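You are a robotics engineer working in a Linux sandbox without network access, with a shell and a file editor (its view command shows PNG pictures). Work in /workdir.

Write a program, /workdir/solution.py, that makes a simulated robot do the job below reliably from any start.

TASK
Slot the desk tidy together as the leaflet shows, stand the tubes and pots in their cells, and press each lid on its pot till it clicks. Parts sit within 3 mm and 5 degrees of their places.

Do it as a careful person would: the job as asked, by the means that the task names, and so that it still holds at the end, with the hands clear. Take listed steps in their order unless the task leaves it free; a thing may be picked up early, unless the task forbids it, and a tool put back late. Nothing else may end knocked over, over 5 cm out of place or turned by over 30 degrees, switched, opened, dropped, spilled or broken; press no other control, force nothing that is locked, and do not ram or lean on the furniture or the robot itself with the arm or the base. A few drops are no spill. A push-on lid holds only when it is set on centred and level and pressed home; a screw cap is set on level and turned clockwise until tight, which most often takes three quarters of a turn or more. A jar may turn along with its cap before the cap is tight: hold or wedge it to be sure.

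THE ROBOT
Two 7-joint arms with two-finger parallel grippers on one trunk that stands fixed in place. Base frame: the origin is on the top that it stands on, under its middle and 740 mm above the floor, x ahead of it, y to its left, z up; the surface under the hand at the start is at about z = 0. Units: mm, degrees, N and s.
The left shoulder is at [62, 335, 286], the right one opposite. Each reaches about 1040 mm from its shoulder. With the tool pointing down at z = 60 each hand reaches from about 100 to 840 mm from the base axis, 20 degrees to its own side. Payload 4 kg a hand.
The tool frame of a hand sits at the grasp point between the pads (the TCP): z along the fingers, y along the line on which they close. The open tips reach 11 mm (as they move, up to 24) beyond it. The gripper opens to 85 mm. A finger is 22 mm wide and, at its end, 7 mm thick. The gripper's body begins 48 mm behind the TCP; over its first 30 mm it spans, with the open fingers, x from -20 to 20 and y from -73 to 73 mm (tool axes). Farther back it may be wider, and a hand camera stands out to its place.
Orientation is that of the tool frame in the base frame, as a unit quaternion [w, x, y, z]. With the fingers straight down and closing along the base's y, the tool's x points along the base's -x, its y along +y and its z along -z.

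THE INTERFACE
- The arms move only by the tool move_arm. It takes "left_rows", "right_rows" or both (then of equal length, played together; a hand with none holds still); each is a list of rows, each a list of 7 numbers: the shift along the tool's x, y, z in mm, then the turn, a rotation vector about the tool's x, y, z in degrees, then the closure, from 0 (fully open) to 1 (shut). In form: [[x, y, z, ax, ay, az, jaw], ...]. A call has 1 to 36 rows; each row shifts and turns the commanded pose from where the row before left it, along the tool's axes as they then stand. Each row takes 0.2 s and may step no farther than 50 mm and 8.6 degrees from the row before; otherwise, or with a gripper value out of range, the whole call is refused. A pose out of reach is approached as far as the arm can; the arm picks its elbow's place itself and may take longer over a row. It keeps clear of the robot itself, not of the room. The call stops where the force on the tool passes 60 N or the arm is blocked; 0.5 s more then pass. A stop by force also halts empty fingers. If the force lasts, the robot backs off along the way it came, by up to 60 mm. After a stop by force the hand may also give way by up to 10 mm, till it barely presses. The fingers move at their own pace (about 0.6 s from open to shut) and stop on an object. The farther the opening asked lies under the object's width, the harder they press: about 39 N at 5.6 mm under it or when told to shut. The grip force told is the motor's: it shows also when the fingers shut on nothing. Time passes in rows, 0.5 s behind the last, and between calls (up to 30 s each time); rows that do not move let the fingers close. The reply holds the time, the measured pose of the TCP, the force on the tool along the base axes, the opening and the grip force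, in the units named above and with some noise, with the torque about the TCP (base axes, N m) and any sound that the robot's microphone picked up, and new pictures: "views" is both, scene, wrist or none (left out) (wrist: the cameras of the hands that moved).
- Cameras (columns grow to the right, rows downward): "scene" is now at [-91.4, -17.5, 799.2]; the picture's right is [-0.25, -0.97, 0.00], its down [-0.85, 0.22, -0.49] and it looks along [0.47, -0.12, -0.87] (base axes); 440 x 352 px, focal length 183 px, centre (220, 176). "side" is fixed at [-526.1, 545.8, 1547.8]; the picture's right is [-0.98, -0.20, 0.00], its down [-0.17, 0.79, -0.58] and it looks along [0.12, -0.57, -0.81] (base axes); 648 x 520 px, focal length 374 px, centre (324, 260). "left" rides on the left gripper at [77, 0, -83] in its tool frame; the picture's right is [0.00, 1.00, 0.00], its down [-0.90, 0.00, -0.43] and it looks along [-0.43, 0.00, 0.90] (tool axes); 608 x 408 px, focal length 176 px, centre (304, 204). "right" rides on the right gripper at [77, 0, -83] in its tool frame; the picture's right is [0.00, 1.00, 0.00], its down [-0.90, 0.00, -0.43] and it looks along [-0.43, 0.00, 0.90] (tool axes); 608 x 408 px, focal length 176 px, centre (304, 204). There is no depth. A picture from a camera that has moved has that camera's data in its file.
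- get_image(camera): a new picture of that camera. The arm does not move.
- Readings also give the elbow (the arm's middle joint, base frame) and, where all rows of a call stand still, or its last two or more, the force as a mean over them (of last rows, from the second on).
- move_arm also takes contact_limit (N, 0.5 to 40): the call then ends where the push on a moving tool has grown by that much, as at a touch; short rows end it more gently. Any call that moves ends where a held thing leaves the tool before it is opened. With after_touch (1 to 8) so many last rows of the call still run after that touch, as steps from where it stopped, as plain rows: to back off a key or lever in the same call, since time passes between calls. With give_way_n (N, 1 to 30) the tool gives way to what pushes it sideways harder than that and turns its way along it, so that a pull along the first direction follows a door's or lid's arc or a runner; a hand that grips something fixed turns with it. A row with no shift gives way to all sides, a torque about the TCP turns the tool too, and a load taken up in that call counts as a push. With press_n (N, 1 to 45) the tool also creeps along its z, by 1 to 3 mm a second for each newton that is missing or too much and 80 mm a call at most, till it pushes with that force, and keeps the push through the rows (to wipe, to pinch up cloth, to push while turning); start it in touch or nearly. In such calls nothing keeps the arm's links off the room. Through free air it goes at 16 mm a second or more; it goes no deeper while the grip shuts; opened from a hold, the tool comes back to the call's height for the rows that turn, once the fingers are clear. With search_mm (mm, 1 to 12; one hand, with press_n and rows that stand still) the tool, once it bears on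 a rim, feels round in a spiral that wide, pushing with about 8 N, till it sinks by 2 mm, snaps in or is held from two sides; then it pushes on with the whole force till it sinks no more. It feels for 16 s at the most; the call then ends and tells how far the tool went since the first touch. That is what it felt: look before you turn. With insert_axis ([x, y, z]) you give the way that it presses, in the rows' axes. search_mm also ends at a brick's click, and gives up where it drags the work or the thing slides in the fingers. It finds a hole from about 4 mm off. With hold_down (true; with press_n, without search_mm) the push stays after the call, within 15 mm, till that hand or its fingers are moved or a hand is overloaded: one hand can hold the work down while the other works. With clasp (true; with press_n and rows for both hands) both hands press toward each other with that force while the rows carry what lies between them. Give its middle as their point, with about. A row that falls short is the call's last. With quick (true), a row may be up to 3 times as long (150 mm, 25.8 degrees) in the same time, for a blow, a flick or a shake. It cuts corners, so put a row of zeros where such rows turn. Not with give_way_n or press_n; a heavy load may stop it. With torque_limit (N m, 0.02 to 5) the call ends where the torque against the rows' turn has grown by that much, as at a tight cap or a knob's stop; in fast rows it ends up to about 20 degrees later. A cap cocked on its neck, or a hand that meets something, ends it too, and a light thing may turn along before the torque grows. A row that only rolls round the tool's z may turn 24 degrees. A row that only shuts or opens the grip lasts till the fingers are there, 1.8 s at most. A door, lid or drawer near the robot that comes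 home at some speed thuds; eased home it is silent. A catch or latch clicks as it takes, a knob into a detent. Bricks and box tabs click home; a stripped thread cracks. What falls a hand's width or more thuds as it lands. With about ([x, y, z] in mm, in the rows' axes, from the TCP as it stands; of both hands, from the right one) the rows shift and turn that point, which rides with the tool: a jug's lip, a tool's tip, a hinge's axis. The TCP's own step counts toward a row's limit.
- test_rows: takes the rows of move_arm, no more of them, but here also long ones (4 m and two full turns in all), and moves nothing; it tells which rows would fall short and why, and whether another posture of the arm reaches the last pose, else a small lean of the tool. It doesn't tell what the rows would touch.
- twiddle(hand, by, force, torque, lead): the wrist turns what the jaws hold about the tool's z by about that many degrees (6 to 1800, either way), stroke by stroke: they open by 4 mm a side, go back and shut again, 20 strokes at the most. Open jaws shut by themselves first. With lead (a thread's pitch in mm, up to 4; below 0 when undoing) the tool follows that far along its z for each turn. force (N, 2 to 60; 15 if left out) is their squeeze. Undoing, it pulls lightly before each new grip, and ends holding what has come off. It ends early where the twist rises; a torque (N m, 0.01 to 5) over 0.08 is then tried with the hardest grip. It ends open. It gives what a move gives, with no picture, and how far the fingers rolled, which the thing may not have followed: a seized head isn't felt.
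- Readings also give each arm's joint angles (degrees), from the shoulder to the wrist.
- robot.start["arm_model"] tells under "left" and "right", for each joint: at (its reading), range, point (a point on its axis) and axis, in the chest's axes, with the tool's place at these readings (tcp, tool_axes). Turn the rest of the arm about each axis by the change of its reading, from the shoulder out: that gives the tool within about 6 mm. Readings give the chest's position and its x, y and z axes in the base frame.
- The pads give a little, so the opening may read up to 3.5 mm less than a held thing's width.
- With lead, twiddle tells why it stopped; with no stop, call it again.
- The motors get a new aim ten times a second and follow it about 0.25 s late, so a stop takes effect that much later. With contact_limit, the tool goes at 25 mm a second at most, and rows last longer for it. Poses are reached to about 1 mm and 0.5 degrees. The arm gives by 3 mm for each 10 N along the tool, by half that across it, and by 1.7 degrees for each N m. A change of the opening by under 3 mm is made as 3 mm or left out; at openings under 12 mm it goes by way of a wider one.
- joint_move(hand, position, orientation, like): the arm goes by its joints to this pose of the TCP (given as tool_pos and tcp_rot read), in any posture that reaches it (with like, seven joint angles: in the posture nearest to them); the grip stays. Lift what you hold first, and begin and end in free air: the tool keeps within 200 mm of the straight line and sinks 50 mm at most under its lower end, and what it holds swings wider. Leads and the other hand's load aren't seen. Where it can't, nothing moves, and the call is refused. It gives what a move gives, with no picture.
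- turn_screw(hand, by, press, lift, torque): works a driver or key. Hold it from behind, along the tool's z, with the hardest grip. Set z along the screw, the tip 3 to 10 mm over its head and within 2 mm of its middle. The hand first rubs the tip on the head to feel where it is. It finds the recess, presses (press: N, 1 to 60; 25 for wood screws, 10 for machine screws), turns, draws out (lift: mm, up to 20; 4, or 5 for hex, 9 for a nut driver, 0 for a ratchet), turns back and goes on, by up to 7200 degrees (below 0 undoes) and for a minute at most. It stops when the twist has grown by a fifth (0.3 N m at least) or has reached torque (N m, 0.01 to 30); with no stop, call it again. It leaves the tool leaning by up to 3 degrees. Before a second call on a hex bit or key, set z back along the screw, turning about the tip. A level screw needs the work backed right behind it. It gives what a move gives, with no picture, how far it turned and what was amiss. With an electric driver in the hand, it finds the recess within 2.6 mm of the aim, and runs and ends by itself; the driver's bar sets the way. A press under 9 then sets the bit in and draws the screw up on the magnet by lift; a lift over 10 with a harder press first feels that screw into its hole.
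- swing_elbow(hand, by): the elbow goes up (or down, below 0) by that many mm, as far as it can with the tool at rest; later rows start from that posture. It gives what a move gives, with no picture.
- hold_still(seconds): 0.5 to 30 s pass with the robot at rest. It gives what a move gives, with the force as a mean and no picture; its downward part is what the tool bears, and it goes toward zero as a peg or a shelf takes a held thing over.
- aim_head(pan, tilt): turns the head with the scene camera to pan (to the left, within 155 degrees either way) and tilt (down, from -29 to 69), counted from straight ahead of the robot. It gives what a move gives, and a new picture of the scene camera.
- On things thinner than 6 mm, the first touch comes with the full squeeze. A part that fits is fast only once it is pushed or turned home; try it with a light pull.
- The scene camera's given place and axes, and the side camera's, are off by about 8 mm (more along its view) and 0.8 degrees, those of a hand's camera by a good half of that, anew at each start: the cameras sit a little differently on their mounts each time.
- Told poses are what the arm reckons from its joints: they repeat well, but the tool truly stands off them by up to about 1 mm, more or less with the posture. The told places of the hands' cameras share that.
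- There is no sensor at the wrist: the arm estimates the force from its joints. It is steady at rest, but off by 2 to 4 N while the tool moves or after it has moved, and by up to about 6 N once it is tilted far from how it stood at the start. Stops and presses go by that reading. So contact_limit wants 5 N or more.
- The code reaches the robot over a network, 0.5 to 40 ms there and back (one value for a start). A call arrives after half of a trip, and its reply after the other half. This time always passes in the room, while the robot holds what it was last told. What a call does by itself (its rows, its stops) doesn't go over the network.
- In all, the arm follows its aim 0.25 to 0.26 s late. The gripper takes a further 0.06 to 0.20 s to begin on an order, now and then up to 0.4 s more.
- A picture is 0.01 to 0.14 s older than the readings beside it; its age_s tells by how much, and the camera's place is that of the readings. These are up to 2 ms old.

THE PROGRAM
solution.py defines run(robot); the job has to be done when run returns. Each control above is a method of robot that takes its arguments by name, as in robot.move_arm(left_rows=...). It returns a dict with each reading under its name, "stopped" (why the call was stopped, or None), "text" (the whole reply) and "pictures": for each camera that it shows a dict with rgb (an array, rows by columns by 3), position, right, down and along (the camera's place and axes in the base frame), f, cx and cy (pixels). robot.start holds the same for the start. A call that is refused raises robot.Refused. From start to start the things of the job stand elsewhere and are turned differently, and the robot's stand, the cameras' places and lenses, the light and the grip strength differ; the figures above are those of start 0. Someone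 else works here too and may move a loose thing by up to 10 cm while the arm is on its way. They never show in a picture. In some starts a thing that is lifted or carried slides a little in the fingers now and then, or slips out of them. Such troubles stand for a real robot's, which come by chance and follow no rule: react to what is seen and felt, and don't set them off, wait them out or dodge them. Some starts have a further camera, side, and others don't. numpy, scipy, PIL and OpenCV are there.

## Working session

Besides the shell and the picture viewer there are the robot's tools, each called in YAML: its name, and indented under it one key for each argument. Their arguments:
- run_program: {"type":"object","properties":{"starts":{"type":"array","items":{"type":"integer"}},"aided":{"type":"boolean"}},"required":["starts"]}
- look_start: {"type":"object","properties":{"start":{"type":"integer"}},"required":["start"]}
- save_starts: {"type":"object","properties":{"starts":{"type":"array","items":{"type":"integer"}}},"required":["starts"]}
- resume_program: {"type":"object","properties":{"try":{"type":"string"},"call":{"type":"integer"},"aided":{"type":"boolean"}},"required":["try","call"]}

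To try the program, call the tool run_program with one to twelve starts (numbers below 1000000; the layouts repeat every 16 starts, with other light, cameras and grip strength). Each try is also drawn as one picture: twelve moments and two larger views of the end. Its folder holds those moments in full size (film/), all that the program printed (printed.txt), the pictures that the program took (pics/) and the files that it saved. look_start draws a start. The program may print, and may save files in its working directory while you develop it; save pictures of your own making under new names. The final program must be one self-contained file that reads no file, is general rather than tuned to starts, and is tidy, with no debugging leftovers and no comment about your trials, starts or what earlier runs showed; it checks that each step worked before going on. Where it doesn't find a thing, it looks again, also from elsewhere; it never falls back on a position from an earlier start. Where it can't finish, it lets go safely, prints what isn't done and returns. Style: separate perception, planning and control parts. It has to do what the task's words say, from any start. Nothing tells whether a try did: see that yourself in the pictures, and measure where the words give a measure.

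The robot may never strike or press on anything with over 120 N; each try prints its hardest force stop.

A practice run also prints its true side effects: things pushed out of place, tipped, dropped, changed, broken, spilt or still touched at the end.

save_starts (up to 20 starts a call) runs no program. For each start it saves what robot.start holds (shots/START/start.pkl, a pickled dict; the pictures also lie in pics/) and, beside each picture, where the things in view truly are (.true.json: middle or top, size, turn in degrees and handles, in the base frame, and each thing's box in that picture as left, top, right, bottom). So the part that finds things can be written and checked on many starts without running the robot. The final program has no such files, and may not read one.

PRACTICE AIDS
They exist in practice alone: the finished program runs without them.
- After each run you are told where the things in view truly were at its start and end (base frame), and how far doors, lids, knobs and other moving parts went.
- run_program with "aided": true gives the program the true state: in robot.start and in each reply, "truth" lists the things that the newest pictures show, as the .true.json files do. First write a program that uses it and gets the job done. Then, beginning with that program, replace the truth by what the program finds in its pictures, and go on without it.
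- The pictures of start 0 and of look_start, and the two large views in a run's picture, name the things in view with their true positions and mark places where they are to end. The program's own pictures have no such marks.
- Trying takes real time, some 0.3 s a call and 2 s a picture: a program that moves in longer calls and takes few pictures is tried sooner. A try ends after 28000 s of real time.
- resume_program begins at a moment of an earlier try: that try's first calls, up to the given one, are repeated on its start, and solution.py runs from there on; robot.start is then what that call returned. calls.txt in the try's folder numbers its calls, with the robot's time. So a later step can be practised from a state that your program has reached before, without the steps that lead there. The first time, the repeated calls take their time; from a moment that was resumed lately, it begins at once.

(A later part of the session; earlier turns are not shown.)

View /workdir/pics/s1.png

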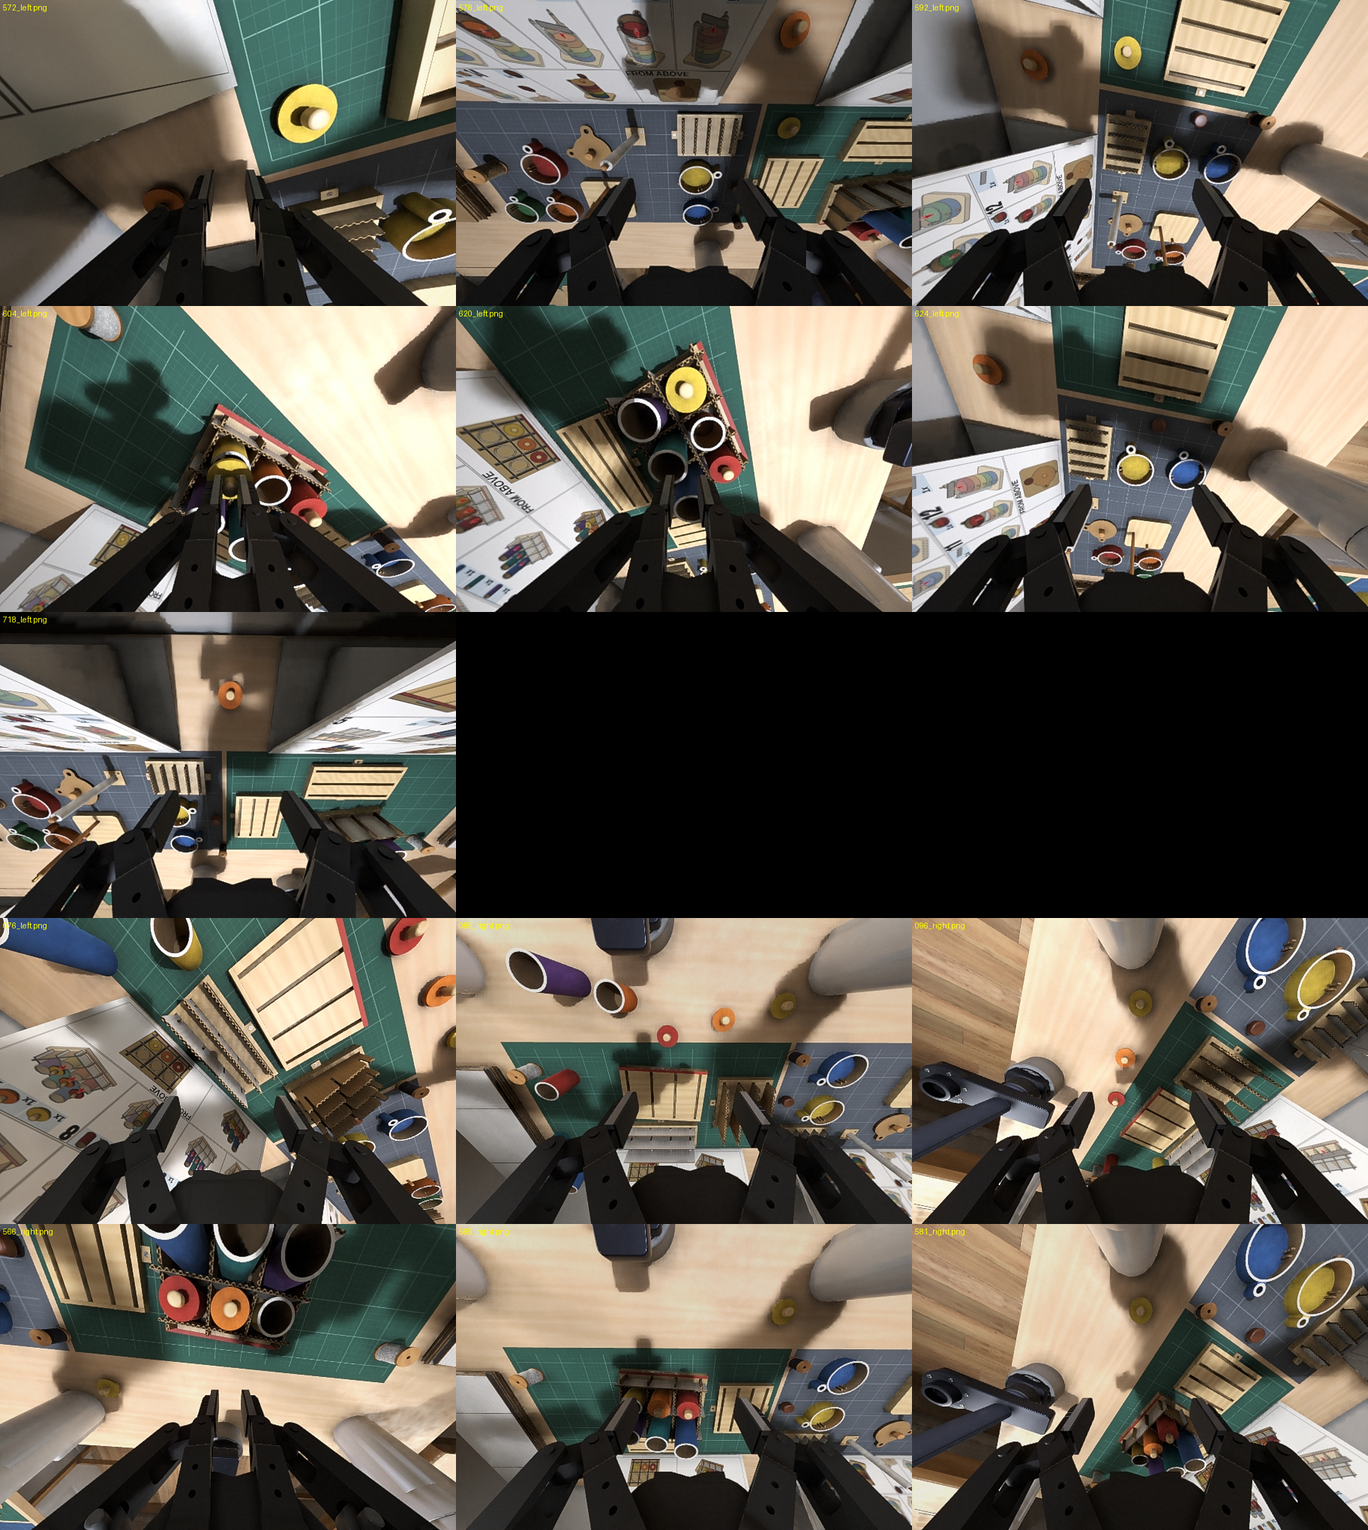

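View /workdir/pics/s2.png

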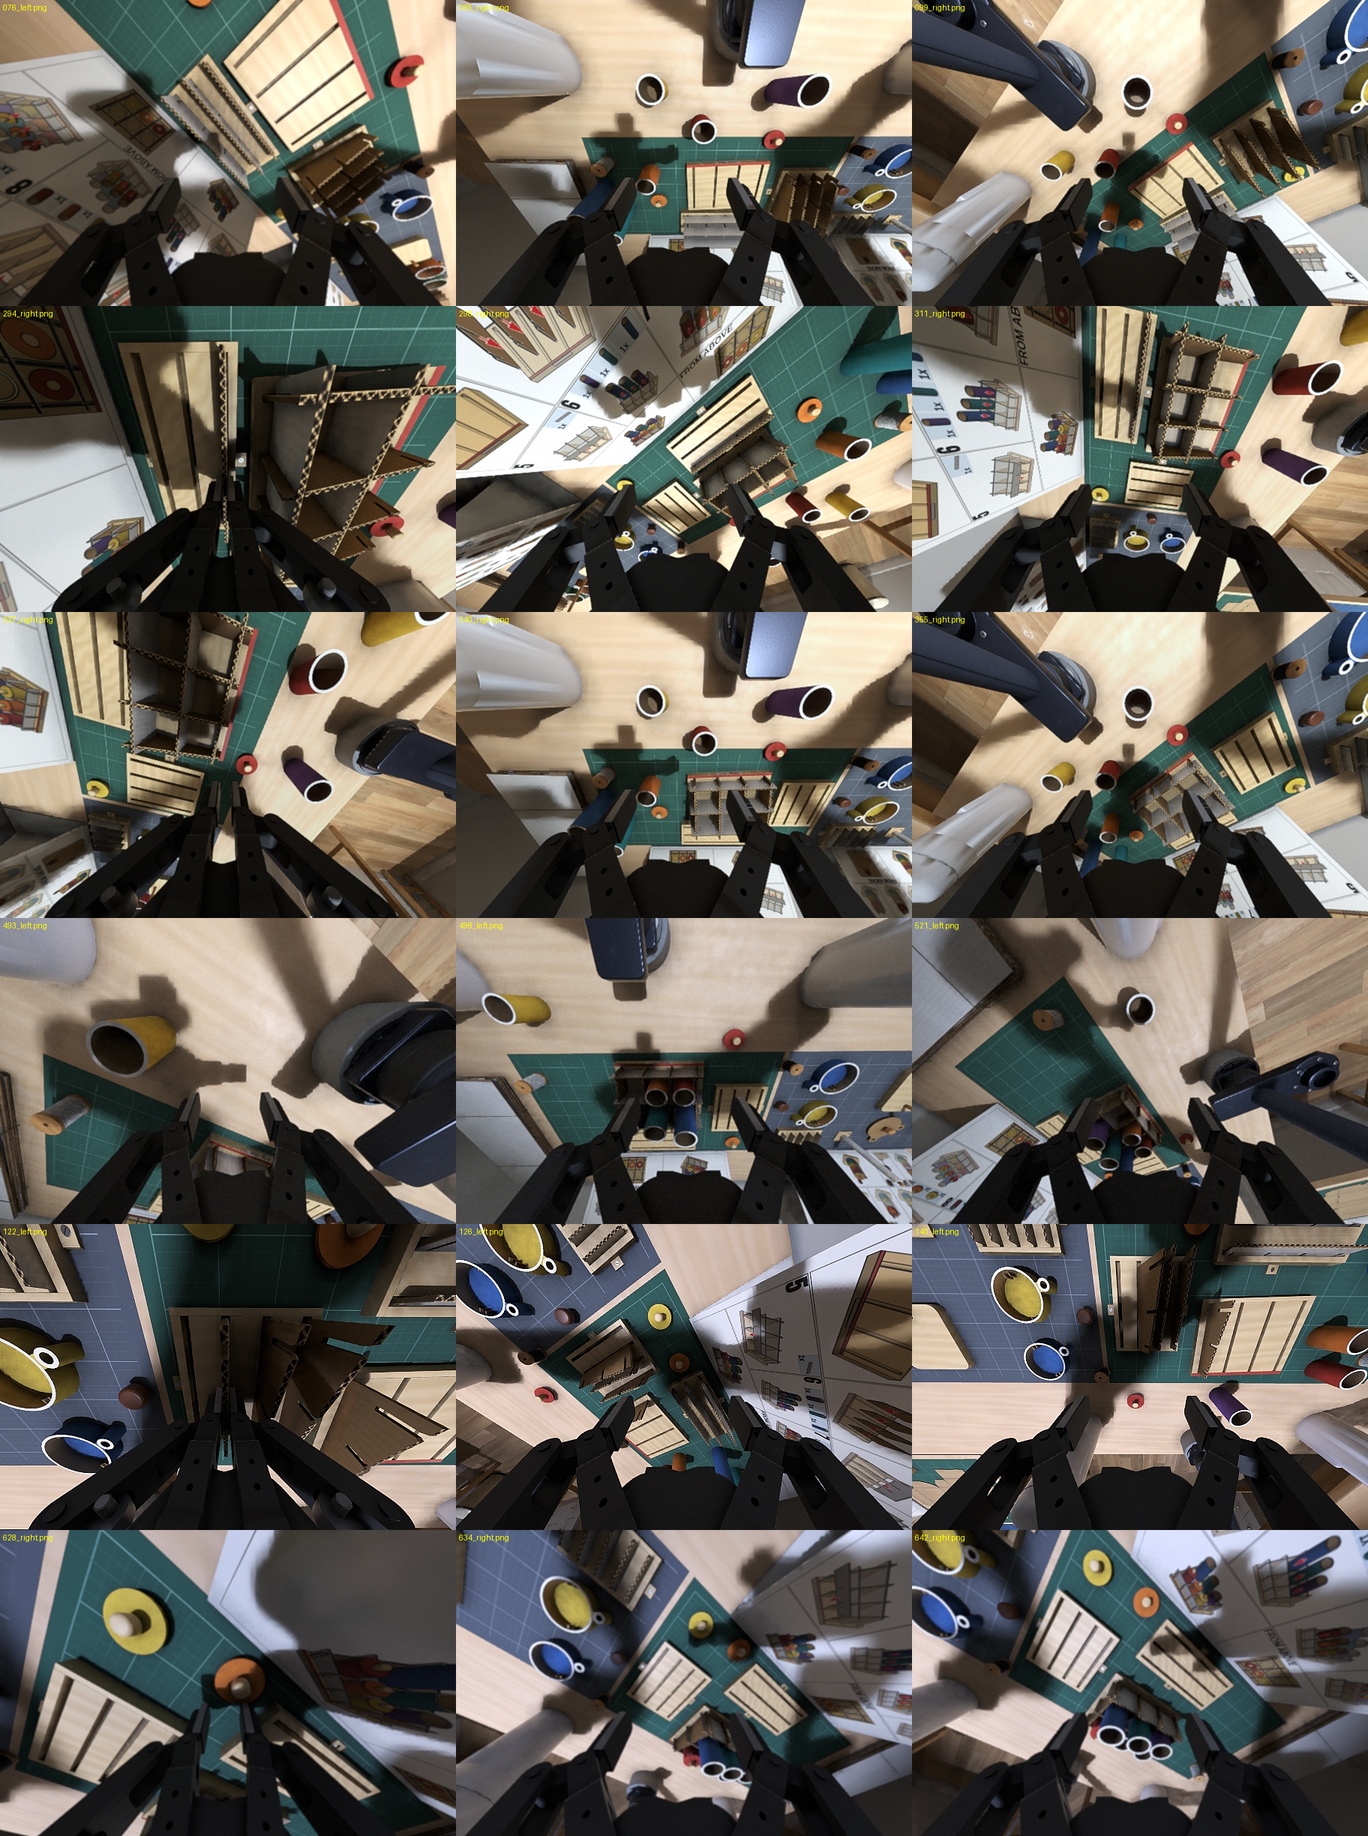

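```bash
cd /workdir/dev; cat > /tmp/prep.py <<'EOF'
import sys; sys.path.insert(0,'/workdir/dev')
from e import *
R=(37,173)
out={}
views=[]
for side,cal,sur in (('right',(11,14,16,19,21,26),(6,8)),('left',(41,44,46,49,51,56),(36,38))):
    mount,fit=calibrate([pv(R,n,85.) for n in cal],level(283,15,0,-90))
    out[side]=(mount.pos.tolist(),mount.rot.tolist())
    for n in sur:
        v=pv(R,n,85.); v.remount(mount); views.append(v)
racks={RACKS[0]:level(355,212,0,-90),RACKS[1]:level(470,0,0,0)}
sc=Scene(level(283,15,0,-90),racks,{}, {})
out['leaflet']=float(find_leaflet(views,racks[RACKS[1]]))
out['lids']={l.name:find_round(views,l,Area(*TABLE),sc).pose.pos.tolist() for l in LIDS}
print(out['leaflet'],out['lids'])
open('/tmp/prep.txt','w').write(repr(out))
EOF
python3 /tmp/prep.py; cd /workdir; cat > /tmp/diag2.py <<'EOF'

def run(robot):
    global plan_taking
    job = Job(robot)
    sc = job.scene
    for arm in job.arms:
        arm.mount = Pose(PREP[arm.side][0], np.array(PREP[arm.side][1]))
    sc.base, sc.leaflet = level(290, 13, 0, -89), PREP["leaflet"]
    sc.racks = {RACKS[0]: level(355, 212, 0, -90), RACKS[1]: level(470, 0, 0, 0)}
    sc.fitted = {p: p.home for p in PARTS if p not in LIDS}
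    for lid in LIDS:
        sc.loose[lid] = level(128, 213, 0) if "red" in lid.name else level(*PREP["lids"][lid.name][:2], 0)
    job.stands = dict(sc.loose)
    real, calls = plan_taking, []

    def forced(part, scene, arms, working):
        plan = real(part, scene, arms, working)
        if not calls:
            plan = replace(plan, arm=arms[0], grasp=grasps(part)[0][1], spin_from=250.0)
        calls.append(plan)
        print("plan", part.name, plan.arm.side, plan.spin_from, round(180 - plan.grasp.tilt), round(plan.cost), "barred", [len(a.barred) for a in arms])
        return plan

    plan_taking = forced
    job.do_step(LIDS)
    print("clicked", [lid.name for lid in job.clicked])
    job.clear_hands()
EOF
python3 - <<'EOF'
s=open('/tmp/clean_039.py').read()
open('/workdir/solution.py','w').write(s[:s.index('def run(robot):')]+'PREP = '+open('/tmp/prep.txt').read()+'\n'+open('/tmp/diag2.py').read())
EOF
```

```text
0.0 {'red pot lid': [166.24182147834725, 174.07463842306905, 0.0], 'orange pot lid': [489.51820863804534, 221.180794348871, 0.0], 'yellow pot lid': [506.34818073279763, 302.68954937842346, 0.0]}
```

resume_program:
  try: "037_start173"
  call: 500
  aided: false

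```text
start 173: the program ran to its end; ended at 916 s after 149 calls; force stops 0; side effects: none; picture: runs/040_start173/film.png
truly, at the start (base frame, mm): grooved base middle [283.0, 15.0, 8.0], turned -90.0 degrees; sloping panel middle [355.0, 263.0, 43.0], turned -90.0 degrees; sloping panel middle [355.0, 229.0, 43.0], turned -90.0 degrees; sloping panel middle [355.0, 195.0, 43.0], turned -90.0 degrees; sloping panel middle [355.0, 161.0, 43.0], turned -90.0 degrees; low slotted panel middle [436.0, 0.0, 23.0], turned -90.0 degrees; medium slotted panel middle [470.0, 0.0, 30.0], turned -90.0 degrees; tall slotted panel middle [504.0, 0.0, 37.0], turned -90.0 degrees; blue pen tube middle [471.0, -197.0, 56.0], turned -111.0 degrees; teal pen tube middle [244.0, -133.0, 50.0], turned -137.0 degrees; purple pen tube middle [375.0, -231.0, 44.0], turned 90.0 degrees; red little pot middle [527.0, -282.0, 31.0], turned 36.0 degrees; orange little pot middle [147.0, 87.0, 31.0], turned 47.0 degrees; yellow little pot middle [107.0, -113.0, 31.0], turned -146.0 degrees; red pot lid middle [165.0, 176.0, 13.0], turned -65.0 degrees; orange pot lid middle [490.0, 222.0, 13.0], turned 177.0 degrees
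truly, at the end (base frame, mm): grooved base middle [290.0, 13.0, 8.0], turned -89.0 degrees; sloping panel middle [289.0, 97.0, 44.0], turned -89.0 degrees; sloping panel middle [290.0, 41.0, 44.0], turned -89.0 degrees; sloping panel middle [291.0, -15.0, 44.0], turned -89.0 degrees; sloping panel middle [292.0, -71.0, 44.0], turned -89.0 degrees; low slotted panel middle [235.0, 12.0, 32.0], turned -89.0 degrees; medium slotted panel middle [290.0, 13.0, 39.0], turned -89.0 degrees; tall slotted panel middle [346.0, 13.0, 46.0], turned -89.0 degrees; blue pen tube middle [317.0, 70.0, 71.0], turned -68.0 degrees; teal pen tube middle [317.0, 13.0, 65.0], turned -116.0 degrees; purple pen tube middle [319.0, -43.0, 59.0], turned 91.0 degrees; red little pot middle [261.0, 69.0, 46.0], turned 147.0 degrees; orange little pot middle [262.0, 14.0, 46.0], turned 28.0 degrees; yellow little pot middle [262.0, -44.0, 46.0], turned -117.0 degrees; red pot lid middle [261.0, 69.0, 84.0], turned -47.0 degrees; orange pot lid middle [262.0, 14.0, 84.0], turned 137.0 degrees
plan red pot lid right 250.0 0 17 barred [0, 0]
plan red pot lid right 130.0 0 23 barred [1, 0]
plan orange pot lid left 130.0 0 11 barred [1, 0]
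plan yellow pot lid left 160.0 0 6 barred [1, 0]
clicked ['orange pot lid', 'red pot lid', 'yellow pot lid']
```

```bash
cd /workdir; cp /tmp/clean_039.py solution.py; cmp solution.py runs/039_start191/solution.py && echo "restored: identical to the file of the last 12 tries"; python3 dev/lint.py
```

```text
restored: identical to the file of the last 12 tries
```

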